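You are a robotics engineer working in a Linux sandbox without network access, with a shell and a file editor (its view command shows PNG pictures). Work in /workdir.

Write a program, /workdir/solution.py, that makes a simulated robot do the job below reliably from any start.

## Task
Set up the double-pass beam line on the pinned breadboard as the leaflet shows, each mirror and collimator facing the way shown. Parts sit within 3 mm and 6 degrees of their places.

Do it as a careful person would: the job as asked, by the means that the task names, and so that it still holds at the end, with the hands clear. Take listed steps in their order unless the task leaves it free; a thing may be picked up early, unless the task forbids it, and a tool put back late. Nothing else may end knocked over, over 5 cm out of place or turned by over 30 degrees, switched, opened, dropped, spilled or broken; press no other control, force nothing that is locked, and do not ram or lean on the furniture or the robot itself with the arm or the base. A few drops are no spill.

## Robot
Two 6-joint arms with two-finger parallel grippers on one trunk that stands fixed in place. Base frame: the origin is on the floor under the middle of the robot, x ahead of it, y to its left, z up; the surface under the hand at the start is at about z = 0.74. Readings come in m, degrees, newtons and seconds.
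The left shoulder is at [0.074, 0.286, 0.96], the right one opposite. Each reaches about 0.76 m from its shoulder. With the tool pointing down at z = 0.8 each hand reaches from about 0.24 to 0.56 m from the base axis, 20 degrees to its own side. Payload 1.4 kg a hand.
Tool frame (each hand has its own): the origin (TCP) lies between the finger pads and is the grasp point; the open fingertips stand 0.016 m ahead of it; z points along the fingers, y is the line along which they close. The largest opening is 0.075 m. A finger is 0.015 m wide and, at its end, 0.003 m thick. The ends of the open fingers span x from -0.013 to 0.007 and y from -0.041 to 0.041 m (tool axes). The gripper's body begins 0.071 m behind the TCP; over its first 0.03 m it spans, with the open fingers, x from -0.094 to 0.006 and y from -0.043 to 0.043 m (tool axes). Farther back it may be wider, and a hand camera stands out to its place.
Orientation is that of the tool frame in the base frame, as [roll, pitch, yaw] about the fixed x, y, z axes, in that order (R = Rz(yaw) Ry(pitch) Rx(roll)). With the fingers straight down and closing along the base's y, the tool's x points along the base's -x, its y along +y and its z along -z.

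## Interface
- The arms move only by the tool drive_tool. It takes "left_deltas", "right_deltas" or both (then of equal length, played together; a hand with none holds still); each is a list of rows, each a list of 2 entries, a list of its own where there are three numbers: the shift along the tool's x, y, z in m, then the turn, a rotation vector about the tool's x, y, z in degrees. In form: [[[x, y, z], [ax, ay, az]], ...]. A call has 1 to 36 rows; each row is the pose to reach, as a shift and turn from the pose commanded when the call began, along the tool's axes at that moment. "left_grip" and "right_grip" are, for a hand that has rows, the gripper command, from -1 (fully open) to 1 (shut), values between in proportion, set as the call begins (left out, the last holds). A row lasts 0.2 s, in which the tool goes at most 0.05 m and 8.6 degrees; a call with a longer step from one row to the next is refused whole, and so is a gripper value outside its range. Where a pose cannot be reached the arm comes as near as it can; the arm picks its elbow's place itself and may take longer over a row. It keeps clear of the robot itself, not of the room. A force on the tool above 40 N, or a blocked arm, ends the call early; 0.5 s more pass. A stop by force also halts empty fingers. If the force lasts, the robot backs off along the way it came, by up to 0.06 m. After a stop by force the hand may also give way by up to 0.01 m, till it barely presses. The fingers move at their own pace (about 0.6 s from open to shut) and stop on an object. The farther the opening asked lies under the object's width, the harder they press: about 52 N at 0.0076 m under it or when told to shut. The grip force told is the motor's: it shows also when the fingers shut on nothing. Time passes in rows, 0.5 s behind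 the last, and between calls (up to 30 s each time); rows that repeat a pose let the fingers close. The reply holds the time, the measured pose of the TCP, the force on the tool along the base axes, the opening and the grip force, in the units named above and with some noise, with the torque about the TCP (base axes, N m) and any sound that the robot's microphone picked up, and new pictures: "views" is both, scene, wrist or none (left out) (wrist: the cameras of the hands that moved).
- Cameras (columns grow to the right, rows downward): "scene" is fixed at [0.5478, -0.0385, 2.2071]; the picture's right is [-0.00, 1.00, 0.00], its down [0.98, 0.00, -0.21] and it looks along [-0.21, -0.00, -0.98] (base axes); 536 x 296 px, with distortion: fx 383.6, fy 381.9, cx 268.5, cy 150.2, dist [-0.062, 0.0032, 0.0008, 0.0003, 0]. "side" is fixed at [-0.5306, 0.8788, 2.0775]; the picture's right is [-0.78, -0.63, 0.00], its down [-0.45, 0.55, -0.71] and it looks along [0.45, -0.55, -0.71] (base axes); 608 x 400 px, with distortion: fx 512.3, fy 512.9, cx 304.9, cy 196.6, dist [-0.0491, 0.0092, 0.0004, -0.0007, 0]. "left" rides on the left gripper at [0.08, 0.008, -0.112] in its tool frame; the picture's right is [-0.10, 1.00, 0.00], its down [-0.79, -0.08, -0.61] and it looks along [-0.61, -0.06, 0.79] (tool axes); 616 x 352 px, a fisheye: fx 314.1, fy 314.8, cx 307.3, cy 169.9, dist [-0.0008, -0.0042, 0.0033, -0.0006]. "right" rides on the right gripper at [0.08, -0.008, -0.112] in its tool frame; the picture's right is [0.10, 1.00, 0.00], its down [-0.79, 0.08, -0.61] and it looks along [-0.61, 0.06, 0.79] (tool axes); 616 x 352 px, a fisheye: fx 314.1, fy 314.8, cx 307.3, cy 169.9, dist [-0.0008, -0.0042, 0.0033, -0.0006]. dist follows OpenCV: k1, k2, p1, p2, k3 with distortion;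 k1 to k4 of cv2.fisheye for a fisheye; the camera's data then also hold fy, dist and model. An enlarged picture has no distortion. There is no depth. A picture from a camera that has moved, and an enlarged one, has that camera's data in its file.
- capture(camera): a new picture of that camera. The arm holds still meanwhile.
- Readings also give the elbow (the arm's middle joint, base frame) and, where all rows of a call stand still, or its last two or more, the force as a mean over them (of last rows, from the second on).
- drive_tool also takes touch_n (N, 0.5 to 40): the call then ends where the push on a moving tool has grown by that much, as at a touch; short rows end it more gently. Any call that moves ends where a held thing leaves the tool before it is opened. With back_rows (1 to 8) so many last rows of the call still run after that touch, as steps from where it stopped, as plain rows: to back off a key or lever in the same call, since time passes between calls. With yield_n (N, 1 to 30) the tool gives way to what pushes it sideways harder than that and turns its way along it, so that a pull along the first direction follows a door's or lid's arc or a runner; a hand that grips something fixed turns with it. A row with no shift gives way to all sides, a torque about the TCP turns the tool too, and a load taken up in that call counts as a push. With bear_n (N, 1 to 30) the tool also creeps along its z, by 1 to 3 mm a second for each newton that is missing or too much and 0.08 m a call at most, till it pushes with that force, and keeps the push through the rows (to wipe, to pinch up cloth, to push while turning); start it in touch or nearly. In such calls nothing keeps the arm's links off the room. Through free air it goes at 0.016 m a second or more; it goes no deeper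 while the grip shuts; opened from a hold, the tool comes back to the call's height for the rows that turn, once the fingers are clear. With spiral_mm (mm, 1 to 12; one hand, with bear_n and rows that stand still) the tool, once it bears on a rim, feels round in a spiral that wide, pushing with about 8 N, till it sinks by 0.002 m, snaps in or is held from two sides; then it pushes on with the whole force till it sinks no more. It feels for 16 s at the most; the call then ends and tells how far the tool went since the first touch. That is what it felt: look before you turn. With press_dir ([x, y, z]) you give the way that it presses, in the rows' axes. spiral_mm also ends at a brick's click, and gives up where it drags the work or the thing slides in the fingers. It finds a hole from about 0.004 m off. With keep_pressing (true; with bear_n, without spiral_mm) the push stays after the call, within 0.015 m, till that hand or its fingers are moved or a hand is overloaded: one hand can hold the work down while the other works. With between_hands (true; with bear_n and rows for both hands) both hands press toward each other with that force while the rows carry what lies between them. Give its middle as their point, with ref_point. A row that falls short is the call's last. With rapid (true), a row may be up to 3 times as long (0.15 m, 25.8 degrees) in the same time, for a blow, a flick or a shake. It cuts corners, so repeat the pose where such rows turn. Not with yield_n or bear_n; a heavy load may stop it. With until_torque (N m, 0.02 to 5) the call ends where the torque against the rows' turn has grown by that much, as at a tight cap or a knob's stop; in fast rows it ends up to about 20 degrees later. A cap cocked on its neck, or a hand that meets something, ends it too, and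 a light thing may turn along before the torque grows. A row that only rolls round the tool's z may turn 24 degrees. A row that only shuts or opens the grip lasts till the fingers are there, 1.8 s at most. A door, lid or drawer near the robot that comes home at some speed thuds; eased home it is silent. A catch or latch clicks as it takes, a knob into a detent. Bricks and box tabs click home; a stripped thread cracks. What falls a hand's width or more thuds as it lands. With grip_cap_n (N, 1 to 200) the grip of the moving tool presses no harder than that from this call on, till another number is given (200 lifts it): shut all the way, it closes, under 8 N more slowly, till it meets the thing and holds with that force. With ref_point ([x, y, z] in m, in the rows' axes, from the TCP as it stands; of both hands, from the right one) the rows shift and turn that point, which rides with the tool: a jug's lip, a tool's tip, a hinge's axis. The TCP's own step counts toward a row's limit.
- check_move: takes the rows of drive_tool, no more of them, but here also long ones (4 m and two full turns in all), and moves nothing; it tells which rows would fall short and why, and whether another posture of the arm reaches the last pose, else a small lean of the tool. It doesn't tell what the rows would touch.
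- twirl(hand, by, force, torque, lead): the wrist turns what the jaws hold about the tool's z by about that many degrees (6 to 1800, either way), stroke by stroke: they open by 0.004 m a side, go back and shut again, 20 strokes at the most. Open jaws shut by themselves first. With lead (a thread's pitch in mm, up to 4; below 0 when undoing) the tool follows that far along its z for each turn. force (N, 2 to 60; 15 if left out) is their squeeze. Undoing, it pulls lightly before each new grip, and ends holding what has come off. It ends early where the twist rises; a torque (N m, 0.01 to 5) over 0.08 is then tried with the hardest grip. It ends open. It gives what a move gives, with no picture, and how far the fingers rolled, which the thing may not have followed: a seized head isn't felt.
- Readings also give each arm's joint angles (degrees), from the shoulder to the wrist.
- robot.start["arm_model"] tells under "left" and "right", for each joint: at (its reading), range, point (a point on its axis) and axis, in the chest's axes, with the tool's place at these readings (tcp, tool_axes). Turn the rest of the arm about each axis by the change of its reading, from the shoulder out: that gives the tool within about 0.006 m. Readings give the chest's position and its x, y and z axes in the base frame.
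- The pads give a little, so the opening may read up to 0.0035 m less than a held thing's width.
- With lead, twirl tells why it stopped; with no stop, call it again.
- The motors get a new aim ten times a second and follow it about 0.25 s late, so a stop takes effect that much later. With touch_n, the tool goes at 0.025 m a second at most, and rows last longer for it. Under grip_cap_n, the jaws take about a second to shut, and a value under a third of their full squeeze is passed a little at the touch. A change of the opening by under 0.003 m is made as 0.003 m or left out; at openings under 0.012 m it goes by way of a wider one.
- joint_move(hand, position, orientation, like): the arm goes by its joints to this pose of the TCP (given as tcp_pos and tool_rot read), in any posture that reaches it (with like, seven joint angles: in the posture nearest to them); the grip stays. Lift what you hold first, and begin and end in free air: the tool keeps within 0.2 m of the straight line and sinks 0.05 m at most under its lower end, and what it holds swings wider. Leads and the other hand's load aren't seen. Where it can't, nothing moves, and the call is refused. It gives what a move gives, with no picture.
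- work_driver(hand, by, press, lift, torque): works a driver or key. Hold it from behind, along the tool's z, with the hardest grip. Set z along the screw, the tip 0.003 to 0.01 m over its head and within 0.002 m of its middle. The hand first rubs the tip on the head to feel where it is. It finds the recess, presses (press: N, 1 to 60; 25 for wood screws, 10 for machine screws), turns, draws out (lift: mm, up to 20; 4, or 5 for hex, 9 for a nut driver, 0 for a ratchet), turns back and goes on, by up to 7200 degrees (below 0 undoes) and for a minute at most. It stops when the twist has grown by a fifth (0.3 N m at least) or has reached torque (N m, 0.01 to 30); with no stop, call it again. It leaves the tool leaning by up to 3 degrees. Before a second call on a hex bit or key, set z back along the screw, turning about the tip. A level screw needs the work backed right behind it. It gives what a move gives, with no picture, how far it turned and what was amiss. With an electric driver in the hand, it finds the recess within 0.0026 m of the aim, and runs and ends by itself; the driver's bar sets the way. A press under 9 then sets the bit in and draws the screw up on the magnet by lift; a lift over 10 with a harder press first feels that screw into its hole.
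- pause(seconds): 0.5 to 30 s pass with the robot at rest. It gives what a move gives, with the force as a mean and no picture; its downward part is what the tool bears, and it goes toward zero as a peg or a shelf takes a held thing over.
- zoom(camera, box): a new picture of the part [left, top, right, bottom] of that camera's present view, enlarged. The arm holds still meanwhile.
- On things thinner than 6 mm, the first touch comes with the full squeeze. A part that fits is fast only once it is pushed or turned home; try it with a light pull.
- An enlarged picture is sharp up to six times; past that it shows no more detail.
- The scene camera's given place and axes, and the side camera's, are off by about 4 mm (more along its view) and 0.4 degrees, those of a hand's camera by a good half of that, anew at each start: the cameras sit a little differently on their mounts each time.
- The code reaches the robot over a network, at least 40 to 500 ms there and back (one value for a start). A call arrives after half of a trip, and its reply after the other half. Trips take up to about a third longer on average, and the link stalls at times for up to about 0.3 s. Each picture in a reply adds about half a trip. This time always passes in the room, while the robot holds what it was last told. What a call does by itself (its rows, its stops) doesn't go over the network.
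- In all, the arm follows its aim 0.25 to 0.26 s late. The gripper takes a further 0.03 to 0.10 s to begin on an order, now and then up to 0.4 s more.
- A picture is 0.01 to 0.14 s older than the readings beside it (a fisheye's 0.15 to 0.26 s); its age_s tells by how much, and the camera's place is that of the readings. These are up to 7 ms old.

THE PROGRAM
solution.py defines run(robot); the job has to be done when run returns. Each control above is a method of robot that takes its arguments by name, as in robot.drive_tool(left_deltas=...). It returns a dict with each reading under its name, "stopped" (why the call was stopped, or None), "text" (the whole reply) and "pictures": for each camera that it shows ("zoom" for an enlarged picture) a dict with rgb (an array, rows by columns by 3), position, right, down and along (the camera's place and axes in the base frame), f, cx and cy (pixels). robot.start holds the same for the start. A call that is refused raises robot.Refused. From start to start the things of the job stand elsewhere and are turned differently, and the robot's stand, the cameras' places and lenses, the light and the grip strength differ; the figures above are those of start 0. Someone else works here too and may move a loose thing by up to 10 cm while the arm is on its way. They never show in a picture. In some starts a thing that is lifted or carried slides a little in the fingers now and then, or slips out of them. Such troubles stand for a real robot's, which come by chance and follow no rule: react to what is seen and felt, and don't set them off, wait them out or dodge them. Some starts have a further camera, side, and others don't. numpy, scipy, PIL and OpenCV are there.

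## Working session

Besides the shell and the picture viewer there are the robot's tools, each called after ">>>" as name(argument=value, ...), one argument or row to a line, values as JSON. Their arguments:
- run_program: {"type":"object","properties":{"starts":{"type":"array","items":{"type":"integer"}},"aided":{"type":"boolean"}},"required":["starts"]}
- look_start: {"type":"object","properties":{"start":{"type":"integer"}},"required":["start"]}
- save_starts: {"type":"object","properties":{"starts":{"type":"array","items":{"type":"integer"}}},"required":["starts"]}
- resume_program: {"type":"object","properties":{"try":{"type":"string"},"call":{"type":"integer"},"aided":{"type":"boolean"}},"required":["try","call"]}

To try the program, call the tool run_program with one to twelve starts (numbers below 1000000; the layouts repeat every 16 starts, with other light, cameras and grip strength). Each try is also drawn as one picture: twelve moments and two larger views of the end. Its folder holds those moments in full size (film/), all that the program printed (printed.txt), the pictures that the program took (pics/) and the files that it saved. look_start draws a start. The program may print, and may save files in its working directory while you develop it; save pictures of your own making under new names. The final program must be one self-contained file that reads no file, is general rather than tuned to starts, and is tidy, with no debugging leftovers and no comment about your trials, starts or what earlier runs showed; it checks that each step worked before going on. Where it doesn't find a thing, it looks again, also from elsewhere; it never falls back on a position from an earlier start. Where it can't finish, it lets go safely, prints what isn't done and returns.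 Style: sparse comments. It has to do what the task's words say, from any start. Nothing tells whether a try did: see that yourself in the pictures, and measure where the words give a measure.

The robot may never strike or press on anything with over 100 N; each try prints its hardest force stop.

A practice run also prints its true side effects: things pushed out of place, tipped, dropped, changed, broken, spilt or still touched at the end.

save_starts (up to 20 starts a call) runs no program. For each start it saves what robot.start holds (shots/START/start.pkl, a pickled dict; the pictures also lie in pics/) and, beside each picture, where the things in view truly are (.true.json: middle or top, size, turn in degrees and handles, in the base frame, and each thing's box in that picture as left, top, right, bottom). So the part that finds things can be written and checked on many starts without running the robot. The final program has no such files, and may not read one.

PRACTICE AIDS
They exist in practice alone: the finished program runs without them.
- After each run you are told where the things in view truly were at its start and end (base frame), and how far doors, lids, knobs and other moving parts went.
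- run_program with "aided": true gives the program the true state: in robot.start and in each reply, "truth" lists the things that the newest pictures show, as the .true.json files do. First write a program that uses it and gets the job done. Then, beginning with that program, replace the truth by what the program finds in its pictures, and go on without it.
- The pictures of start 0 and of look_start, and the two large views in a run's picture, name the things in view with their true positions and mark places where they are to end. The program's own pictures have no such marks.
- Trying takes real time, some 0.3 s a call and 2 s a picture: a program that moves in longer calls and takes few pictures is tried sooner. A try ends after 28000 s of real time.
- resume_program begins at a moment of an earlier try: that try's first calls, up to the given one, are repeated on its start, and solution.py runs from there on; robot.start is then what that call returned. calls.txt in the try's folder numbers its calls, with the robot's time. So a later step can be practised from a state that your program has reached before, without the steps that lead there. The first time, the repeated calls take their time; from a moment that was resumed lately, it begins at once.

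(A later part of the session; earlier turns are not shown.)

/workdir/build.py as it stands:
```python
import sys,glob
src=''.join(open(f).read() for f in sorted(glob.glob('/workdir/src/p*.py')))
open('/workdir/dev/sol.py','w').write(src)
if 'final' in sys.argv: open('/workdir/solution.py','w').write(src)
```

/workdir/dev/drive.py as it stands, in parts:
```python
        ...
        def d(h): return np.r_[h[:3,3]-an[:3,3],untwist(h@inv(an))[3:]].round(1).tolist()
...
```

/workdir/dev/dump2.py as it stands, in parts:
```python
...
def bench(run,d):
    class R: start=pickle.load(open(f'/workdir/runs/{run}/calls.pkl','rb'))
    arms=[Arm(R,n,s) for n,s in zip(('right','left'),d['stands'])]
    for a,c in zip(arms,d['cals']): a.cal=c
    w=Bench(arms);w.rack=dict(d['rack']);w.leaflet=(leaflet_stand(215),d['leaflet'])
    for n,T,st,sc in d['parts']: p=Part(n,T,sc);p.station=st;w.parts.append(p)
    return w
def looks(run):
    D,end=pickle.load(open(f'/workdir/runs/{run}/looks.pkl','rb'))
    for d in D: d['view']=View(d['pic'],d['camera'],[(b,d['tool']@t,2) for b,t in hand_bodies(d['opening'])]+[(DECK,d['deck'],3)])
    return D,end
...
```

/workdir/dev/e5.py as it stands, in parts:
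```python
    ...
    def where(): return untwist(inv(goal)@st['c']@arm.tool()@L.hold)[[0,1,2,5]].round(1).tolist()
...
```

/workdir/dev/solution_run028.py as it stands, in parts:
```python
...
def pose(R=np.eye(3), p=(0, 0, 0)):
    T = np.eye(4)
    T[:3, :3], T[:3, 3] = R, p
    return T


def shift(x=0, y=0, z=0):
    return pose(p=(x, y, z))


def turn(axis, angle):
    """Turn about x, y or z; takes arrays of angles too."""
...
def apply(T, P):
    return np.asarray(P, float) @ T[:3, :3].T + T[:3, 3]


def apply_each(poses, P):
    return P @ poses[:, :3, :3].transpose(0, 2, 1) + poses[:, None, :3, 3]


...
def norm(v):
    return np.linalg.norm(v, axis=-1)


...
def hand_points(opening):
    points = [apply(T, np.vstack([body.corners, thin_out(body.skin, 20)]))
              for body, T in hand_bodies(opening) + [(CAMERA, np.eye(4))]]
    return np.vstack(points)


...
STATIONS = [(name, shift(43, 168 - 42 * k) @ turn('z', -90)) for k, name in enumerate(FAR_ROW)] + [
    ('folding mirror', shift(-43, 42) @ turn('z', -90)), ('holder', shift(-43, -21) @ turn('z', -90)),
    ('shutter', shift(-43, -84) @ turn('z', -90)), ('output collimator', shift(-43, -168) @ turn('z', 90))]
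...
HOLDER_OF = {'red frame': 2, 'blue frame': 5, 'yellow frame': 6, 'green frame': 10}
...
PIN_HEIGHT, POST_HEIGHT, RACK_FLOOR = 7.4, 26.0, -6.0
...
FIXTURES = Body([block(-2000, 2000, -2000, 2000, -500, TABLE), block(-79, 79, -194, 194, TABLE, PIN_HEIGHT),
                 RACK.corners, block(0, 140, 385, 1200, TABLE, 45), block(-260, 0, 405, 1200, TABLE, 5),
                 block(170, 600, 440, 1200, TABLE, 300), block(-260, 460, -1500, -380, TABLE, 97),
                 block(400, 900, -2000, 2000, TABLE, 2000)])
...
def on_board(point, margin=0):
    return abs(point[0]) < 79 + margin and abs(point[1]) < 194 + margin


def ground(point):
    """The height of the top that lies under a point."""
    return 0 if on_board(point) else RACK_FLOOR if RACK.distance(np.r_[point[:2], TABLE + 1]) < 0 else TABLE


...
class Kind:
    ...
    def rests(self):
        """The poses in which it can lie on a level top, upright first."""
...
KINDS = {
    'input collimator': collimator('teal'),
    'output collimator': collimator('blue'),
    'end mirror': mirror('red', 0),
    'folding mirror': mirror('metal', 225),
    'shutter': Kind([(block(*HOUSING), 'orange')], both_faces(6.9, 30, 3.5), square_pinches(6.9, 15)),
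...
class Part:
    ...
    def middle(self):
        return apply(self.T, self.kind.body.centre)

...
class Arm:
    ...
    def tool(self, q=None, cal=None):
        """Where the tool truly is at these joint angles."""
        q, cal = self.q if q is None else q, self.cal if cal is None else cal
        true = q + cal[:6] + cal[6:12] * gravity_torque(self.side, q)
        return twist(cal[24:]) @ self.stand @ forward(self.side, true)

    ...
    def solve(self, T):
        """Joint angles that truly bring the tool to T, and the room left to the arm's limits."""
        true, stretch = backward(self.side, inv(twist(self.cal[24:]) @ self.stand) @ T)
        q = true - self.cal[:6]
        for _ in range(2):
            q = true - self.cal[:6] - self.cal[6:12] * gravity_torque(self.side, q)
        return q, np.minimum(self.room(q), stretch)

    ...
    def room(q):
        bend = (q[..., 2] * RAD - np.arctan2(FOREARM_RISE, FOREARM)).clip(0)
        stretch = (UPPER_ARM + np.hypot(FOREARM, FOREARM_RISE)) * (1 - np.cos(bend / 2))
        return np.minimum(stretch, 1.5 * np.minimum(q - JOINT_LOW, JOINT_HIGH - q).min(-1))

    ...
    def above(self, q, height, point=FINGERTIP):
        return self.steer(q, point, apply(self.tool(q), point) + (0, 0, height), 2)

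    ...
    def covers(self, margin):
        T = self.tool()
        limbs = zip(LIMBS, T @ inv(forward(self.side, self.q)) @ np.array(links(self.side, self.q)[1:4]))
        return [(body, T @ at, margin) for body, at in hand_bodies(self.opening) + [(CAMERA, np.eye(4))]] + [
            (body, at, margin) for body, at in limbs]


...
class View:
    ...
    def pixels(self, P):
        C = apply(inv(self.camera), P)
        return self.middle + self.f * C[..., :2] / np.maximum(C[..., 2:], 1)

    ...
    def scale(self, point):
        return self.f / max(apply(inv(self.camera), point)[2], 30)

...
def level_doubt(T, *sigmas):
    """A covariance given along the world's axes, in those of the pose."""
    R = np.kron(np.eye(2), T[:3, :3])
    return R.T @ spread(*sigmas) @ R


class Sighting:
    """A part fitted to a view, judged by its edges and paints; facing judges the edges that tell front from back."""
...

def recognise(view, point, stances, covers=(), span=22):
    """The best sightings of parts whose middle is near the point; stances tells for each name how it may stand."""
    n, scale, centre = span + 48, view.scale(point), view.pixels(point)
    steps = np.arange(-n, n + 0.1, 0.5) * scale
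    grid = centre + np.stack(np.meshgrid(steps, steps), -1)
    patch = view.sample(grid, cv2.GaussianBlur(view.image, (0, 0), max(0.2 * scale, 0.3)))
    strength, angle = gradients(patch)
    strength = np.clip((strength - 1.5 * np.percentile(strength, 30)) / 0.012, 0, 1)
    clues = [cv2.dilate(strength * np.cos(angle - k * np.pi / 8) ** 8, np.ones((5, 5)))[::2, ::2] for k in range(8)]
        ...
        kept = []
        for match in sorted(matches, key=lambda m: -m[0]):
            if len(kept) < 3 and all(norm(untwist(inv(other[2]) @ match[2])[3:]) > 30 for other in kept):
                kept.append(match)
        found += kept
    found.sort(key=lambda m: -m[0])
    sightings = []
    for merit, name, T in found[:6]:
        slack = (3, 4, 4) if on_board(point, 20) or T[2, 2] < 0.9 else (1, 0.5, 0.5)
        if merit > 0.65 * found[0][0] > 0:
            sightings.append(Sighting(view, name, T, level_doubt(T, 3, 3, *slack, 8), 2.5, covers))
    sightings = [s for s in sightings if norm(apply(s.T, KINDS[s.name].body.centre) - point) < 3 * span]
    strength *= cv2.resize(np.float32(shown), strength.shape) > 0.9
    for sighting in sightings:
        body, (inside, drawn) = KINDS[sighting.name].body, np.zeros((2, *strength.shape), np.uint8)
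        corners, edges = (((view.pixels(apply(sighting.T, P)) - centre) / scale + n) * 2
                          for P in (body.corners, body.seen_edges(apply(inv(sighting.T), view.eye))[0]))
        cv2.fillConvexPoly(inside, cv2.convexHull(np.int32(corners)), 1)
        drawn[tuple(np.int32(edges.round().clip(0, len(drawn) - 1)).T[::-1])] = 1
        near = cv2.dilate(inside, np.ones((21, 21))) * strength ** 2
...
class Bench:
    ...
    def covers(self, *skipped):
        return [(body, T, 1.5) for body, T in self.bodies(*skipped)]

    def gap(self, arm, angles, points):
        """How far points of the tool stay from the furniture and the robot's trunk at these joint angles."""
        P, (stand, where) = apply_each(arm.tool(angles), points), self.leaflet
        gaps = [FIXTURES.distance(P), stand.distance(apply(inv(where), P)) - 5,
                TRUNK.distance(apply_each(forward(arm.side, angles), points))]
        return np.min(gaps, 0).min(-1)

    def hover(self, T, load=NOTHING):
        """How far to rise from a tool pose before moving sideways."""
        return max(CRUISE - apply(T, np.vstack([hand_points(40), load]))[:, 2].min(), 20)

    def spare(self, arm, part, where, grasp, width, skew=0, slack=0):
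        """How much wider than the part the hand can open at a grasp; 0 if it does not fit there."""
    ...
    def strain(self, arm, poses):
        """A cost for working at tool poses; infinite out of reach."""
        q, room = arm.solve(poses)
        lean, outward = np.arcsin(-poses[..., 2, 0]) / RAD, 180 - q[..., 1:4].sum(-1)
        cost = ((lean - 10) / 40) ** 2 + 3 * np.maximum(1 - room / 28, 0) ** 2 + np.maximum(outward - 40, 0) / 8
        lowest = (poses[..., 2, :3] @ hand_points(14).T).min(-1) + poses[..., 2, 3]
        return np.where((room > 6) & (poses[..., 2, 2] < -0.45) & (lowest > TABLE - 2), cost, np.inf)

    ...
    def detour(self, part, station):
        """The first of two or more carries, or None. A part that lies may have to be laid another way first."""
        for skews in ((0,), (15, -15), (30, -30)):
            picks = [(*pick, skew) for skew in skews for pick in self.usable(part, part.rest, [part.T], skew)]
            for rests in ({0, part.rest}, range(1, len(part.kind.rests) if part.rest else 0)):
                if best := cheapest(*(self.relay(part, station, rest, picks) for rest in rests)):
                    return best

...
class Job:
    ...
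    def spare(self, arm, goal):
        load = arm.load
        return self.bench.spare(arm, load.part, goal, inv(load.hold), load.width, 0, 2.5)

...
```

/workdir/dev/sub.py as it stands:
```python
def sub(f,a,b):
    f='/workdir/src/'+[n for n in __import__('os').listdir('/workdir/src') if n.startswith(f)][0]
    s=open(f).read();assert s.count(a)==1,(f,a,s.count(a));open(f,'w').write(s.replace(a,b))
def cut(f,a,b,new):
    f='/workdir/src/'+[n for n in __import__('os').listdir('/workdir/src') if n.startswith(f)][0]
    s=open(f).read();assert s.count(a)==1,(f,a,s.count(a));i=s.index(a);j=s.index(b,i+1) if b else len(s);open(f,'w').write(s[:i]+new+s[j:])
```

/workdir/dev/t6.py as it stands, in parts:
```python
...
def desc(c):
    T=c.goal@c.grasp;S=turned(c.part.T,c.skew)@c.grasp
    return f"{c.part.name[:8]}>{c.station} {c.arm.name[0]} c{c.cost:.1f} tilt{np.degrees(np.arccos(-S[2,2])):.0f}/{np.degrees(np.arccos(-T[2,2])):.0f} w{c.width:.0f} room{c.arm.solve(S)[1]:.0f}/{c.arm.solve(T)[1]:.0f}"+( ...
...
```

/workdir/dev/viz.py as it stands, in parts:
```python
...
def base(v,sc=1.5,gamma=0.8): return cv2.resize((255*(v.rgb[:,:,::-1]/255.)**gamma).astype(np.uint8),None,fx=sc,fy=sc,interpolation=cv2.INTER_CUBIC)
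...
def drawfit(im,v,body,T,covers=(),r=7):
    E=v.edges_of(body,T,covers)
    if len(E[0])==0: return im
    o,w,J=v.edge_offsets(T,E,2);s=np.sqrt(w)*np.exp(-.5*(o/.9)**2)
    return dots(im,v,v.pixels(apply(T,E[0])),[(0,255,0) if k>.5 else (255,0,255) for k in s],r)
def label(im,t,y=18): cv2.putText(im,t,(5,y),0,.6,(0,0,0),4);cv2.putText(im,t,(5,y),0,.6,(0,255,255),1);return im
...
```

```bash
cd /workdir/dev; export OMP_NUM_THREADS=1 OPENBLAS_NUM_THREADS=1; cat > t60.py <<'E'
from dump2 import *
tiles=[]
for s in (97,99,101,105,106):
    run=f'027_start{s}';D,end=looks(run)
    tr=[t for t in end['truth'] if 'plate' in t['name'] or 'lens' in t['name']] if end['truth'] else []
    print(s,[(t['name'],apply(end['stand'],np.array(t.get('middle',[0,0,0]))*1000).round().tolist()) for t in tr], {k:v[:2,3].round().tolist() for k,v in end['rack'].items()})
    ids=[d for d in D if d['what']=='identify' and any('frame' in n for n in d['names']) and d['point'][1]<-230]
    print([ (d['n'],d['point'][:2].round().astype(int).tolist()) for d in ids])
E
python3 t60.py
```

```text
97 [('half-wave plate', [-512.0, -33.0, -752.0]), ('framed lens', [-512.0, -33.0, -752.0]), ('quarter-wave plate', [-512.0, -33.0, -752.0])] {'blue frame': [31.0, -266.0], 'yellow frame': [-41.0, -266.0], 'red frame': [31.0, -315.0], 'green frame': [-41.0, -314.0]}
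[(941, [71, -289]), (1043, [31, -266])]
99 [('half-wave plate', [-470.0, 116.0, -752.0]), ('framed lens', [-470.0, 116.0, -752.0]), ('quarter-wave plate', [-470.0, 116.0, -752.0])] {'yellow frame': [-41.0, -266.0], 'green frame': [-42.0, -314.0], 'blue frame': [44.0, -264.0], 'red frame': [32.0, -318.0]}
[(985, [20, -320]), (992, [20, -320]), (994, [20, -320]), (1000, [60, -311]), (1002, [66, -255]), (1004, [20, -320]), (1009, [60, -311]), (1011, [66, -255]), (1013, [-62, -335]), (1015, [-71, -293]), (1017, [-62, -243]), (1019, [7, -237]), (1135, [30, -266]), (1137, [30, -266]), (1139, [30, -266]), (1145, [66, -255]), (1147, [66, -311]), (1149, [30, -266]), (1154, [66, -255]), (1156, [66, -311]), (1158, [-62, -332]), (1160, [-71, -290]), (1162, [-62, -243]), (1164, [-5, -237]), (1166, [19, -338]), (1237, [66, -311]), (1239, [7, -264]), (1241, [66, -311]), (1243, [-59, -335]), (1245, [-71, -290]), (1247, [1, -240]), (1249, [63, -243]), (1251, [-59, -240]), (1253, [13, -338]), (1322, [66, -308]), (1324, [7, -264]), (1326, [66, -308]), (1328, [-14, -237]), (1330, [-62, -335]), (1332, [-71, -290]), (1334, [63, -243]), (1336, [-59, -240]), (1338, [13, -338]), (1401, [66, -311]), (1403, [7, -264]), (1409, [66, -311]), (1411, [-8, -240]), (1413, [-62, -335]), (1415, [-71, -293]), (1417, [63, -243]), (1419, [-59, -240]), (1421, [13, -338])]
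101 [('half-wave plate', [-565.0, 60.0, -752.0]), ('framed lens', [-565.0, 60.0, -752.0]), ('quarter-wave plate', [-565.0, 60.0, -752.0])] {'green frame': [-41.0, -315.0], 'blue frame': [26.0, -272.0], 'yellow frame': [-42.0, -266.0], 'red frame': [30.0, -315.0]}
[(954, [30, -267]), (956, [30, -267]), (958, [30, -267]), (960, [-69, -239]), (968, [30, -267]), (979, [14, -233]), (985, [-69, -239]), (987, [50, -236]), (991, [-81, -310]), (993, [83, -242]), (1099, [-179, -286]), (1103, [-41, -315]), (1105, [-179, -286]), (1107, [-41, -315]), (1109, [-179, -286]), (1111, [-41, -315]), (1113, [47, -242]), (1115, [-66, -239]), (1123, [-179, -286]), (1125, [-41, -315]), (1138, [47, -239]), (1140, [-66, -239]), (1146, [-81, -313]), (1226, [44, -239]), (1232, [-69, -239]), (1238, [-66, -239]), (1254, [47, -239]), (1256, [-21, -233]), (1258, [-81, -313]), (1344, [47, -242]), (1346, [-66, -239]), (1354, [-66, -239]), (1368, [47, -239]), (1370, [-81, -307]), (1458, [47, -242]), (1464, [-66, -239]), (1470, [-66, -239]), (1472, [-21, -233]), (1487, [47, -239]), (1489, [-81, -307])]
105 [('half-wave plate', [-553.0, 61.0, -752.0]), ('framed lens', [-553.0, 61.0, -752.0]), ('quarter-wave plate', [-553.0, 61.0, -752.0])] {'yellow frame': [-41.0, -266.0], 'red frame': [31.0, -314.0], 'blue frame': [31.0, -266.0], 'green frame': [-41.0, -314.0]}
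[(922, [31, -314]), (928, [31, -314]), (934, [31, -314]), (944, [-60, -234]), (948, [47, -234]), (954, [31, -314]), (960, [-60, -234]), (968, [15, -231]), (972, [53, -237]), (974, [6, -332]), (980, [-78, -320]), (982, [62, -314]), (1078, [-41, -266]), (1084, [-41, -266]), (1088, [-41, -266]), (1096, [-63, -237]), (1105, [-41, -266]), (1107, [-63, -237]), (1113, [-12, -231]), (1115, [62, -314]), (1127, [6, -332]), (1129, [53, -237]), (1135, [-78, -320]), (1271, [-60, -234]), (1282, [-60, -234]), (1293, [53, -237]), (1301, [-78, -320]), (1303, [3, -332]), (1381, [-54, -234]), (1392, [-54, -234]), (1403, [6, -332]), (1405, [53, -237]), (1411, [-78, -317]), (1492, [-57, -234]), (1503, [-57, -234]), (1514, [53, -237]), (1518, [-78, -320]), (1522, [6, -332])]
106 [('half-wave plate', [-415.0, -38.0, -752.0]), ('framed lens', [-415.0, -38.0, -752.0]), ('quarter-wave plate', [-415.0, -38.0, -752.0])] {'red frame': [31.0, -313.0], 'yellow frame': [-41.0, -266.0], 'blue frame': [25.0, -267.0], 'green frame': [-41.0, -314.0]}
[(908, [31, -266]), (910, [31, -266]), (912, [31, -266]), (918, [-62, -237]), (926, [31, -266]), (931, [-62, -237]), (939, [-74, -324]), (941, [0, -231]), (943, [57, -243]), (1002, [-42, -266]), (1004, [-42, -266]), (1008, [-42, -266]), (1014, [-62, -237]), (1016, [57, -252]), (1024, [-42, -266]), (1026, [-62, -237]), (1032, [54, -249]), (1041, [-77, -324]), (1043, [12, -234]), (1147, [-74, -324]), (1149, [-65, -237]), (1151, [57, -246]), (1153, [3, -231]), (1155, [-20, -231]), (1231, [-77, -321]), (1233, [-62, -234]), (1235, [54, -243]), (1237, [-29, -231]), (1239, [3, -231]), (1310, [-77, -321]), (1312, [-68, -237]), (1314, [54, -243]), (1316, [-26, -231])]
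```

```bash
cd /workdir/dev; export OMP_NUM_THREADS=1 OPENBLAS_NUM_THREADS=1; cat /tmp/a.txt; cat > t60.py <<'E'
from dump2 import *
tiles=[]
for s,ns in ((97,(941,1043)),(99,(985,994,1135,1139)),(101,(954,968,1103,1125)),(105,(922,954)),(106,(908,926))):
    run=f'027_start{s}';D,end=looks(run)
    for d in D:
        if d['what']=='identify' and d['n'] in ns:
            v=d['view'];c=v.pixels(d['point']);im=base(v,1,.75);r=int(55*v.scale(d['point']))
            tiles.append(label(cv2.resize(cv2.getRectSubPix(im,(2*r,2*r),tuple(c)),(300,300),interpolation=cv2.INTER_CUBIC),f"{s}:{d['n']} {d['names'][0][:6]}"))
D,end=looks('027_start100');print([(d['n'],d['point'][:2].round().astype(int).tolist()) for d in D if d['what']=='identify' and 'blue frame' in d['names']][:12]);print(end['truth'][0])
while len(tiles)%5: tiles.append(tiles[0]*0)
cv2.imwrite('/workdir/v.png',np.vstack([np.hstack(tiles[i:i+5]) for i in range(0,len(tiles),5)]))
E
python3 t60.py
```

```text
['the iris is not where it was seen', '027_start96 160']
['dropped', '027_start97 41']
['the red frame is not where it was seen', '027_start99 102']Traceback (most recent call last):
  File "/workdir/dev/t60.py", line 9, in <module>
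    D,end=looks('027_start100');print([(d['n'],d['point'][:2].round().astype(int).tolist()) for d in D if d['what']=='identify' and 'blue frame' in d['names']][:12]);print(end['truth'][0])
          ~~~~~^^^^^^^^^^^^^^^^
  File "/workdir/dev/dump2.py", line 32, in looks
    D,end=pickle.load(open(f'/workdir/runs/{run}/looks.pkl','rb'))
                      ~~~~^^^^^^^^^^^^^^^^^^^^^^^^^^^^^^^^^^^^^^^
FileNotFoundError: [Errno 2] No such file or directory: '/workdir/runs/027_start100/looks.pkl'
```

View /workdir/v.png

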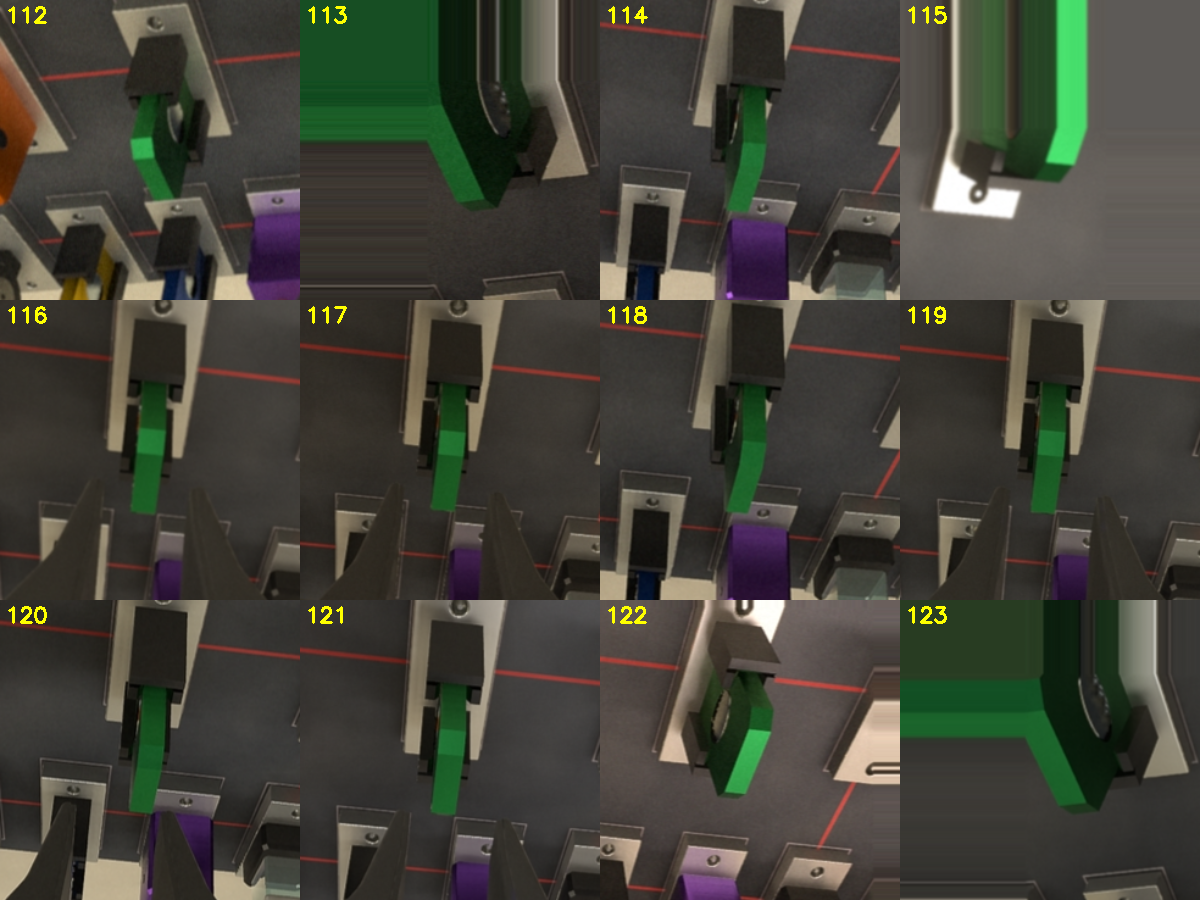

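```bash
cd /workdir/dev; export OMP_NUM_THREADS=1 OPENBLAS_NUM_THREADS=1; sed -i "/027_start100/d" t60.py; python3 t60.py; python3 -c "
from dump2 import *
print(pickle.load(open('/workdir/runs/027_start99/looks.pkl','rb'))[1]['truth'][-1])"
```

```text
{'name': 'quarter-wave plate', 'centre': [0.501, -0.194, 0.784], 'size': [0.006, 0.026, 0.048], 'yaw': -89.0, 'tilt': 0, 'foot_top_z': [0.76, 0.808]}
```

View /workdir/v.png

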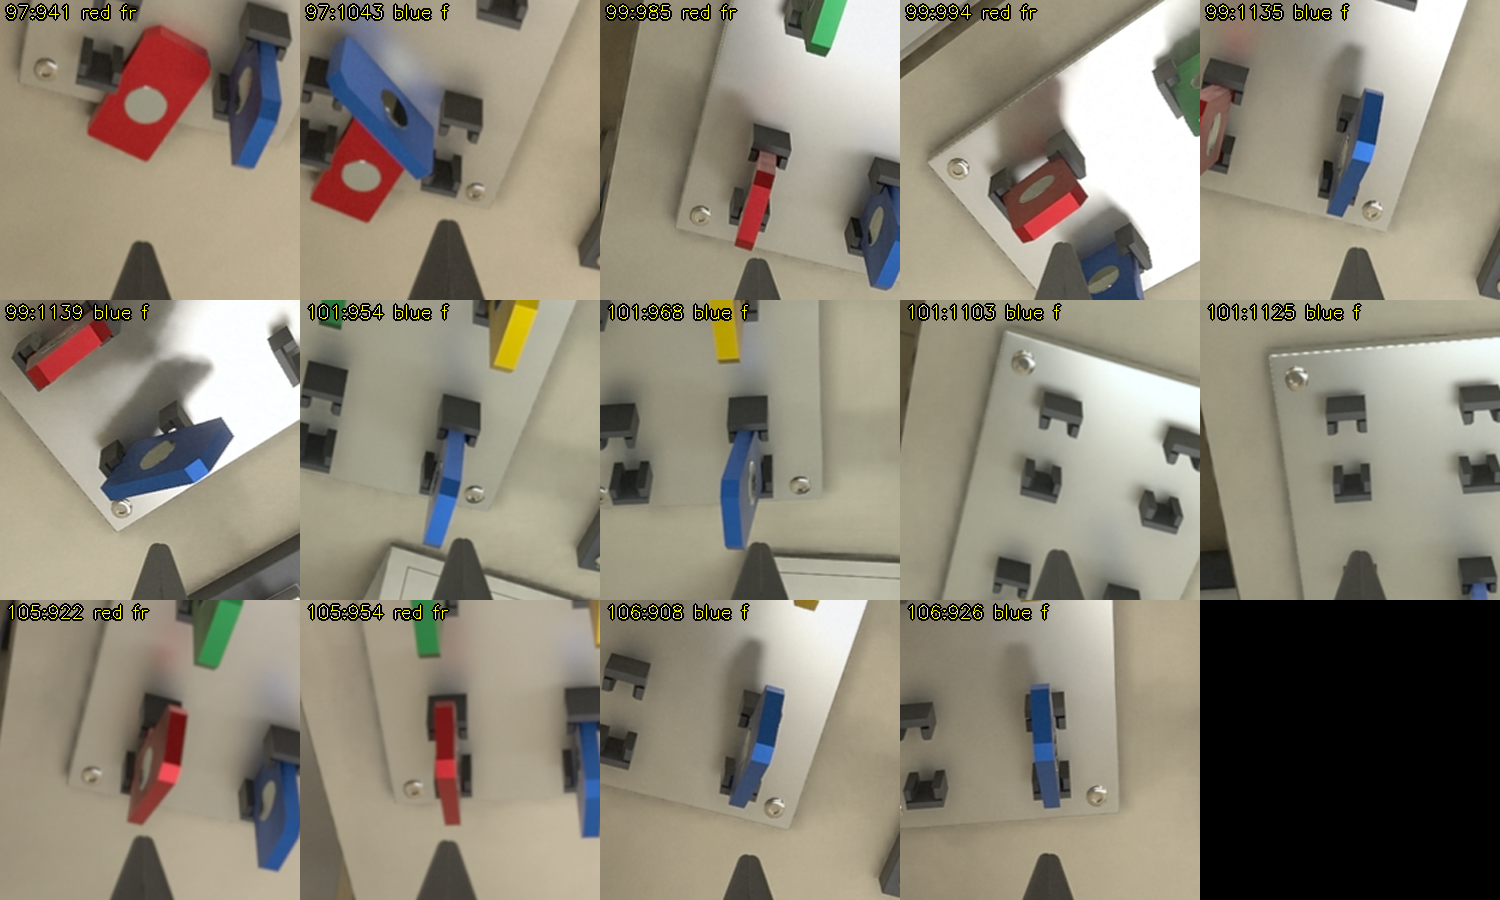

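```bash
cd /workdir/dev; export OMP_NUM_THREADS=1 OPENBLAS_NUM_THREADS=1; cat /tmp/a.txt; cat > t61.py <<'E'
from dump2 import *
import os
for s in (96,97,99,100,101,105,106,107):
    if not os.path.exists(f'/workdir/runs/027_start{s}/looks.pkl'): continue
    end=pickle.load(open(f'/workdir/runs/027_start{s}/looks.pkl','rb'))[1]
    for t in end['truth']:
        c=apply(end['stand'],np.array(t['centre'])*1000)
        if t.get('tilt') or not on_board(c): print(s,t['name'],c.round(1),t['yaw'],t.get('tilt'),np.array(t['foot_top_z'])*1000-752)
    print('   believed loose',[(n,Part(n,T).middle.round().tolist(),Part(n,T).rest) for n,T,st,_ in end['parts'] if st is None])
E
python3 t61.py; sed -n '/DROPPED green/,$p' ../runs/027_start101/log.txt | cut -c1-200 | head -30
```

```text
['the iris is not where it was seen', '027_start96 160']
['dropped', '027_start97 41']
['the red frame is not where it was seen', '027_start99 102']
96 iris mount [ 77.  145.7  10. ] 0.0 66 [-12.  32.]
96 end mirror [ 71.6 345.7  -1. ] -6.0 102 [-20.  17.]
   believed loose [('end mirror', [71.0, 343.0, -3.0], 1)]
97 half-wave plate [  51.3 -285.7   -3. ] 60.0 90 [-6.  0.]
97 framed lens [  14.3 -284.8    7. ] -39.0 90 [-6. 20.]
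   believed loose [('red frame', [56.0, -295.0, -5.0], 1), ('blue frame', [18.0, -294.0, 7.0], 2)]
99 half-wave plate [  14. -310.   27.] -90.0 15 [ 1. 54.]
99 framed lens [  11.9 -260.    21. ] -90.0 54 [-4. 45.]
   believed loose []
101 framed lens [  16.8 -271.6   27. ] -90.0 14 [ 1. 54.]
   believed loose [('green frame', [-175.0, -294.0, -9.0], 4)]
105 half-wave plate [  29.4 -313.2   21. ] -92.0 64 [-1. 43.]
   believed loose []
106 framed lens [  15.1 -266.4   21. ] -90.0 48 [-5. 47.]
   believed loose []
107 iris mount [ 114.9 -332.3   -4. ] -106.0 102 [-22.  13.]
   believed loose [('iris', [113.0, -335.0, -3.0], 4)]
[1050 1786s]  DROPPED green frame from 50 at [ -41. -315.]
[1050 1786s] !! perform: dropped
[1099 1822s]  identify [-179. -286.] ['blue frame', 'green frame'] ('green frame', array([-189., -275.,  -11.]), 4, 0.96)
[1101 1825s]  sight green frame 0.96 [ 0.49  0.6   0.11  0.6  -2.61 -0.71] z -11.1
[1101 1825s]  VERIFY green frame True
[1103 1829s]  identify [ -41. -315.] ['blue frame'] None
[1105 1833s]  identify [-179. -286.] ['blue frame'] None
[1107 1835s]  identify [ -41. -315.] ['blue frame'] None
[1109 1840s]  identify [-179. -286.] ['blue frame'] None
[1111 1843s]  identify [ -41. -315.] ['blue frame'] None
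[1113 1846s]  identify [  47. -242.] ['blue frame'] None
[1115 1849s]  identify [ -66. -239.] ['blue frame'] None
[1118 1858s]  identify [-39. 154.] ['blue frame'] None
[1120 1861s]  identify [ 11. 383.] ['blue frame'] None
[1123 1868s]  identify [-179. -286.] ['blue frame'] None
[1125 1871s]  identify [ -41. -315.] ['blue frame'] None
[1128 1878s]  identify [ 11. 383.] ['blue frame'] None
[1130 1880s]  identify [ 86. 380.] ['blue frame'] None
[1132 1884s]  identify [136.  86.] ['blue frame'] None
[1136 1894s]  identify [  98. -173.] ['blue frame'] None
[1138 1896s]  identify [  47. -239.] ['blue frame'] None
[1140 1899s]  identify [ -66. -239.] ['blue frame'] None
[1142 1903s]  identify [110. -99.] ['blue frame'] None
[1144 1907s]  identify [ -27. -230.] ['blue frame'] None
[1146 1909s]  identify [ -81. -313.] ['blue frame'] None
[1150 1919s]  identify [133.  50.] ['blue frame'] None
[1152 1922s]  identify [-39. 154.] ['blue frame'] None
[1156 1933s]  identify [115. -69.] ['blue frame'] None
[1161 1944s]  identify [142. 118.] ['blue frame'] None
[1163 1947s]  identify [-39. 106.] ['blue frame'] None
```

```bash
cd /workdir/dev; export OMP_NUM_THREADS=1 OPENBLAS_NUM_THREADS=1; pkill -f "dump2.py 027_start100"; cat > t62.py <<'E'
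from dump2 import *
from t6 import desc
from collections import Counter
def why(w,arm,part,where,grasp,width):
    T=where@grasp;q,room=arm.solve(T);top=arm.above(q,w.hover(T)+15)
    if not np.isfinite(w.strain(arm,T[None])[0]):
        low=(hand_points(14)@T[2,:3]).min()+T[2,3]
        return 'room' if room<=6 else 'slant' if T[2,2]>=-.45 else 'low'
    if min(room,arm.room(top))<3: return 'top'
    o=round(width+8);P=apply_each(arm.tool(np.array([q,top])),hand_points(o))
    for k,pl in enumerate(FIXTURES.planes):
        if (P@pl[:,:3].T+pl[:,3]).max(-1).min()<.5: return f'fix{k}'
    if w.gap(arm,np.array([q,top]),hand_points(o)).min()<.5: return 'leaf/trunk'
    return 'ok' if w.spare(arm,part,where,grasp,width) else 'parts'
for s in map(int,sys.argv[1:]):
    run=f'027_start{s}';end=pickle.load(open(f'/workdir/runs/{run}/looks.pkl','rb'))[1];w=bench(run,end)
    for p in w.parts:
        if p.station is None:
            G,W,C=p.grasps
            print(s,p.name,p.rest,p.middle.round(),'tilt',np.degrees(np.arccos((p.kind.rests[p.rest][2,:3]@p.T[2,:3]))).round(1),'carries',p.carries,len(G),'grasps')
            for T in (p.T,p.settled): print('   ',(T[:3,3]-p.T[:3,3]).round(1),[dict(Counter(why(w,a,p,T,g,x) for g,x in zip(G,W))) for a in w.arms])
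            st=next(k for k,(n,_) in enumerate(STATIONS) if n==p.name);c=w.detour(p,st);print('   ->',c and desc(c))
E
python3 t62.py 96 97 101 107
```

```text
96 end mirror 1 [ 71. 343.  -3.] tilt 1.8 carries 0 112 grasps
    [0. 0. 0.] [{'room': 112}, {'room': 72, 'fix0': 21, 'fix3': 5, 'top': 14}]
    [-0.4 -0.1  1.1] [{'room': 112}, {'room': 63, 'ok': 19, 'fix3': 19, 'top': 11}]
   -> None
97 red frame 1 [  56. -295.   -5.] tilt 0.0 carries 0 52 grasps
    [0. 0. 0.] [{'room': 29, 'fix2': 23}, {'room': 52}]
    [ 0. -0.  2.] [{'room': 29, 'parts': 10, 'fix6': 13}, {'room': 52}]
   -> None
97 blue frame 2 [  18. -294.    7.] tilt 0.0 carries 0 86 grasps
    [0. 0. 0.] [{'room': 58, 'parts': 14, 'fix6': 14}, {'room': 86}]
    [ 0.  0. -0.] [{'room': 58, 'parts': 14, 'fix6': 14}, {'room': 86}]
   -> None
101 green frame 4 [-175. -294.   -9.] tilt 0.0 carries 0 52 grasps
    [0. 0. 0.] [{'fix6': 15, 'ok': 10, 'room': 24, 'fix2': 1, 'parts': 2}, {'room': 52}]
    [ 0.   0.  -0.2] [{'fix6': 15, 'ok': 10, 'room': 24, 'fix2': 1, 'parts': 2}, {'room': 52}]
   -> green fr>None r c9.1 tilt20/20 w26 room57/46
107 iris 4 [ 113. -335.   -3.] tilt 3.5 carries 0 70 grasps
    [0. 0. 0.] [{'room': 70}, {'room': 70}]
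    [-0.8 -0.  -0.9] [{'room': 66, 'fix6': 4}, {'room': 70}]
   -> None
```

```bash
cd /workdir/dev; sed -n '/DROPPED green/,$p' ../runs/027_start101/log.txt | grep -v "None$" | cut -c1-200 | head -50
```

```text
[1050 1786s]  DROPPED green frame from 50 at [ -41. -315.]
[1050 1786s] !! perform: dropped
[1099 1822s]  identify [-179. -286.] ['blue frame', 'green frame'] ('green frame', array([-189., -275.,  -11.]), 4, 0.96)
[1101 1825s]  sight green frame 0.96 [ 0.49  0.6   0.11  0.6  -2.61 -0.71] z -11.1
[1101 1825s]  VERIFY green frame True
[1163 1947s] survey missing ['blue frame'] [('green ', -189, -275, -14, 0.96)]
[1163 1953s] 
[1165 1958s]  board ('0.62 n924', [-0.12, 1.25, -0.89, 0.04, 0.14, 0.2], [0.21, 0.08, 0.19, 0.09, 0.16, 0.1])
[1165 1958s]  sight input collimator 0.70 [-0.11 -0.35  0.18  0.01 -0.07 -0.03] z 0.2
[1165 1958s]  JUDGE input collimator 0 0 True
[1165 1958s]  sight isolator 0.73 [-1.14 -0.55 -0.51 -0.57  0.55 -0.85] z -0.5
[1165 1958s]  sight holder 0.61 [ 0.25  0.58  0.28 -0.04  0.05 -0.03] z 0.3
[1165 1958s]  sight splitter 0.71 [-0.15 -0.29 -0.    0.09  0.07  0.2 ] z -0.0
[1165 1959s]  sight red frame 0.86 [ 0.25  0.47 -0.14 -0.03  0.01 -0.16] z 7.9
[1169 1968s]  board ('0.63 n1920', [0.12, -0.44, -1.43, -0.08, 0.08, 0.03], [0.08, 0.02, 0.08, 0.03, 0.05, 0.02])
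[1169 1968s]  sight modulator 0.73 [-0.04  1.    0.41  0.01  0.01 -0.26] z 0.4
[1169 1968s]  JUDGE modulator 4 4 True
[1169 1968s]  sight holder 0.73 [ 0.49  1.23  0.63  0.05  0.04 -0.07] z 0.6
[1169 1968s]  sight holder 0.61 [ 0.23  1.18  0.59 -0.   -0.    0.17] z 0.6
[1169 1968s]  sight iris 0.71 [-1.   -2.04  1.45  0.14 -0.45 -0.34] z 1.4
[1169 1968s]  sight yellow frame 0.85 [ 0.3   0.34 -0.05 -0.02 -0.04 -0.05] z 7.9
[1171 1971s]  board ('0.61 n856', [0.33, -0.01, -0.97, -0.0, 0.0, 0.02], [0.12, 0.06, 0.18, 0.07, 0.09, 0.05])
[1171 1971s]  sight end mirror 0.62 [-0.14 -0.97  0.36  0.15  0.11  0.29] z 0.4
[1171 1971s]  JUDGE end mirror 8 8 True
[1175 1981s]  board ('0.63 n1982', [0.76, 0.1, -0.09, -0.01, -0.08, 0.2], [0.07, 0.06, 0.09, 0.03, 0.06, 0.02])
[1175 1981s]  sight folding mirror 0.67 [-0.37 -0.5   0.78 -0.    0.15  0.36] z 0.8
[1175 1981s]  JUDGE folding mirror 9 9 True
[1175 1981s]  sight holder 0.67 [ 0.75  0.14  0.7   0.02 -0.02 -0.24] z 0.7
[1175 1981s]  sight shutter 0.82 [ 0.04 -0.6  -0.08  0.04  0.01 -0.59] z -0.1
[1179 1990s]  board ('0.65 n1176', [0.35, -0.65, 0.33, -0.09, -0.03, -0.09], [0.09, 0.06, 0.16, 0.08, 0.08, 0.03])
[1179 1990s]  sight output collimator 0.72 [ 0.38 -0.37 -0.05 -0.07 -0.19  0.53] z -0.1
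[1179 1990s]  JUDGE output collimator 12 12 True
[1179 1990s] INSPECTED undone ['blue frame', 'green frame']
[1181 1993s]  sight green frame 0.92 [-1.63 -0.8  -0.49 -0.1   0.92 -0.75] z -9.5
[1181 1993s]  VERIFY green frame True
[1275 2138s] survey missing ['blue frame'] [('green ', -190, -275, -28, 0.96)]
[1275 2141s] 
== CARRY ('green fr>None r c9.1 tilt20/20 w26 room57/46', 'rest', 4, 4, [-175.0, -294.0])
[1279 2150s]  sight green frame 0.87 [ 6.18  2.23  4.66  0.88 -2.45 -0.85] z -15.6
[1280 2153s] 
[1283 2161s]  board ('0.63 n914', [-0.63, 1.06, -0.78, 0.04, 0.16, 0.15], [0.21, 0.08, 0.18, 0.09, 0.16, 0.1])
[1283 2161s]  sight input collimator 0.69 [ 0.03 -0.33  0.23  0.02 -0.09  0.  ] z 0.2
[1283 2161s]  JUDGE input collimator 0 0 True
[1283 2161s]  sight isolator 0.68 [-0.96 -0.01 -0.12 -0.01  0.08 -0.82] z -0.1
[1283 2161s]  sight holder 0.63 [ 0.17  0.44  0.26 -0.04  0.05 -0.06] z 0.3
[1283 2162s]  sight splitter 0.70 [-0.06 -0.14 -0.03  0.08  0.01  0.36] z -0.0
[1283 2162s]  sight red frame 0.86 [ 0.29  0.47 -0.16 -0.04  0.   -0.22] z 7.8
[1287 2174s]  board ('0.64 n1902', [-0.34, -0.4, -1.55, -0.11, 0.12, 0.06], [0.08, 0.02, 0.08, 0.03, 0.05, 0.02])
[1287 2174s]  sight modulator 0.73 [0.09 0.99 0.4  0.02 0.   0.01] z 0.4
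[1287 2174s]  JUDGE modulator 4 4 True
```

```bash
cd /workdir/dev; export OMP_NUM_THREADS=1 OPENBLAS_NUM_THREADS=1; cat > /tmp/e.py <<'E'
import sys;sys.path.insert(0,'/workdir/dev')
from sub import *
sub('p4b',"""        slack = (3, 4, 4) if on_board(point, 20) or T[2, 2] < 0.9 else (1, 0.5, 0.5)
        if merit > 0.65 * found[0][0] > 0:
            sightings.append(Sighting(view, name, T, level_doubt(T, 3, 3, *slack, 8), 2.5, covers))
""","""        slack = (3, 4, 4) if on_board(point, 20) or T[2, 2] < 0.9 else (1, 0.5, 0.5)
        if merit > 0.65 * found[0][0] > 0:
            sightings.append(Sighting(view, name, T, level_doubt(T, 3, 3, *(SL or slack), 8), RE, covers))
""")
sub('p4b',"def recognise(","SL, RE = None, 2.5\ndef recognise(")
E
cp -r ../src /tmp/src_keep; python3 /tmp/e.py; python3 ../build.py; cat > t63.py <<'E'
from dump2 import *
CASES=[(99,'red frame',(985,992,994,1004)),(99,'blue frame',(1135,1137,1139,1149)),(101,'blue frame',(954,956,958,968)),(105,'red frame',(922,928,934,954)),(106,'blue frame',(908,910,912,926)),(97,'blue frame',(1043,)),(96,'iris',None)]
TN={'red frame':'half-wave plate','blue frame':'framed lens','iris':'iris mount'}
def anyway(name,point,n,rng):
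    Ts=np.array([pose(R) for R in Rotation.random(n,rng).as_matrix()])
    Ts[:,2,3]=ground(point)+3-apply_each(Ts,KINDS[name].body.corners)[...,2].min(1)
    return list(Ts)
def items():
  for s,name,ns in CASES:
    run=f'027_start{s}';D,end=looks(run);t=next(t for t in end['truth'] if t['name']==TN[name]);c=apply(end['stand'],np.array(t['centre'])*1000)
    ds=[d for d in D if d['what']=='identify' and name in d['names'] and (d['n'] in ns if ns else norm((d['point']-c)[:2])<40)][:6]
    for d in ds:
        w=bench(run,d);w.rack={k:shift(x,y,RACK_FLOOR)@turn('z',90) for k,(x,y) in zip(HOLDER_OF,((30.5,-314),(30.5,-266),(-41,-266),(-41,-314)))}
        yield s,name,d,w,t,c
if __name__=='__main__':
  sol.SL,sol.RE,N=eval(sys.argv[1]);tiles=[];rng=np.random.default_rng(0)
  for s,name,d,w,t,c in items():
        v=d['view'];t0=time.time();f=recognise(v,d['point'],{name:anyway(name,d['point'],N,rng)},w.covers())
        im=base(v,2,.75);r=int(45*v.scale(d['point'])*2)
        if f:
            p=Part(name,f[0].T);drawfit(im,v,p.kind.body,p.T,w.covers(),12)
            print(s,name,d['n'],f'score {f[0].score:.2f} expl {f[0].explained:.2f} tilt {np.degrees(np.arccos(p.T[2,2])):.0f} (true {t["tilt"]})',(p.middle-c).round(),f'{time.time()-t0:.1f}s',flush=True)
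        tiles.append(label(cv2.resize(cv2.getRectSubPix(im,(2*r,2*r),tuple(2*v.pixels(c))),(240,240),interpolation=cv2.INTER_AREA),f"{s}:{d['n']} {f[0].score if f else 0:.2f}"))
  while len(tiles)%7: tiles.append(tiles[0]*0)
  cv2.imwrite(sys.argv[2],np.vstack([np.hstack(tiles[i:i+7]) for i in range(0,len(tiles),7)]))
E
python3 t63.py "(5,8,8),4,1200" /workdir/v.png
```

```text
99 red frame 985 score 0.16 expl 0.54 tilt 97 (true 15) [  6. -34. -14.] 1.6s
99 red frame 992 score 0.53 expl 0.67 tilt 147 (true 15) [ 16. -15.  -7.] 1.4s
99 red frame 994 score 0.26 expl 0.59 tilt 142 (true 15) [12.  6. -7.] 1.4s
99 red frame 1004 score 0.57 expl 0.52 tilt 40 (true 15) [17. -6. -4.] 1.5s
99 blue frame 1135 score 0.36 expl 0.45 tilt 62 (true 54) [ 13. -12.  -3.] 1.6s
99 blue frame 1137 score 0.92 expl 0.79 tilt 54 (true 54) [11. -5.  1.] 1.5s
99 blue frame 1139 score 0.86 expl 0.65 tilt 54 (true 54) [12. -6. -0.] 1.5s
99 blue frame 1149 score 0.64 expl 0.42 tilt 10 (true 54) [13. -7. -1.] 1.5s
101 blue frame 954 score 0.37 expl 0.42 tilt 174 (true 14) [ 8. -0. -6.] 1.6s
101 blue frame 956 score 0.21 expl 0.52 tilt 99 (true 14) [ -0.  43. -14.] 1.6s
101 blue frame 958 score 0.85 expl 0.76 tilt 14 (true 14) [10.  3. -1.] 1.6s
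101 blue frame 968 score 0.75 expl 0.77 tilt 166 (true 14) [11.  3. -3.] 1.5s
105 red frame 922 score 0.14 expl 0.48 tilt 36 (true 64) [-24. -26.   1.] 1.6s
105 red frame 928 score 0.89 expl 0.81 tilt 65 (true 64) [-4. -3. -4.] 1.6s
105 red frame 934 score 0.42 expl 0.47 tilt 159 (true 64) [-20.  -5.  -0.] 1.6s
105 red frame 954 score 0.25 expl 0.45 tilt 30 (true 64) [-13. -17.   2.] 1.5s
106 blue frame 908 score 0.33 expl 0.55 tilt 23 (true 48) [-3. -8.  1.] 1.6s
106 blue frame 910 score 0.87 expl 0.79 tilt 48 (true 48) [7. 0. 0.] 1.6s
106 blue frame 912 score 0.90 expl 0.64 tilt 48 (true 48) [ 8.  0. -1.] 1.7s
106 blue frame 926 score 0.51 expl 0.53 tilt 68 (true 48) [13. -3. -2.] 1.7s
97 blue frame 1043 score 0.47 expl 0.62 tilt 92 (true 90) [ -4. -11.   2.] 1.6s
96 iris 434 score 0.31 expl 0.65 tilt 53 (true 66) [-5. -9. 10.] 3.0s
96 iris 436 score 0.65 expl 0.67 tilt 68 (true 66) [-2. -3. -0.] 2.9s
96 iris 438 score 0.60 expl 0.76 tilt 67 (true 66) [-2. -2. -2.] 3.1s
96 iris 442 score 0.40 expl 0.56 tilt 52 (true 66) [-4. -6.  4.] 3.0s
96 iris 515 score 0.65 expl 0.76 tilt 66 (true 66) [-2. -2. -1.] 3.0s
96 iris 521 score 0.66 expl 0.67 tilt 68 (true 66) [-2. -2. -0.] 2.9s
```

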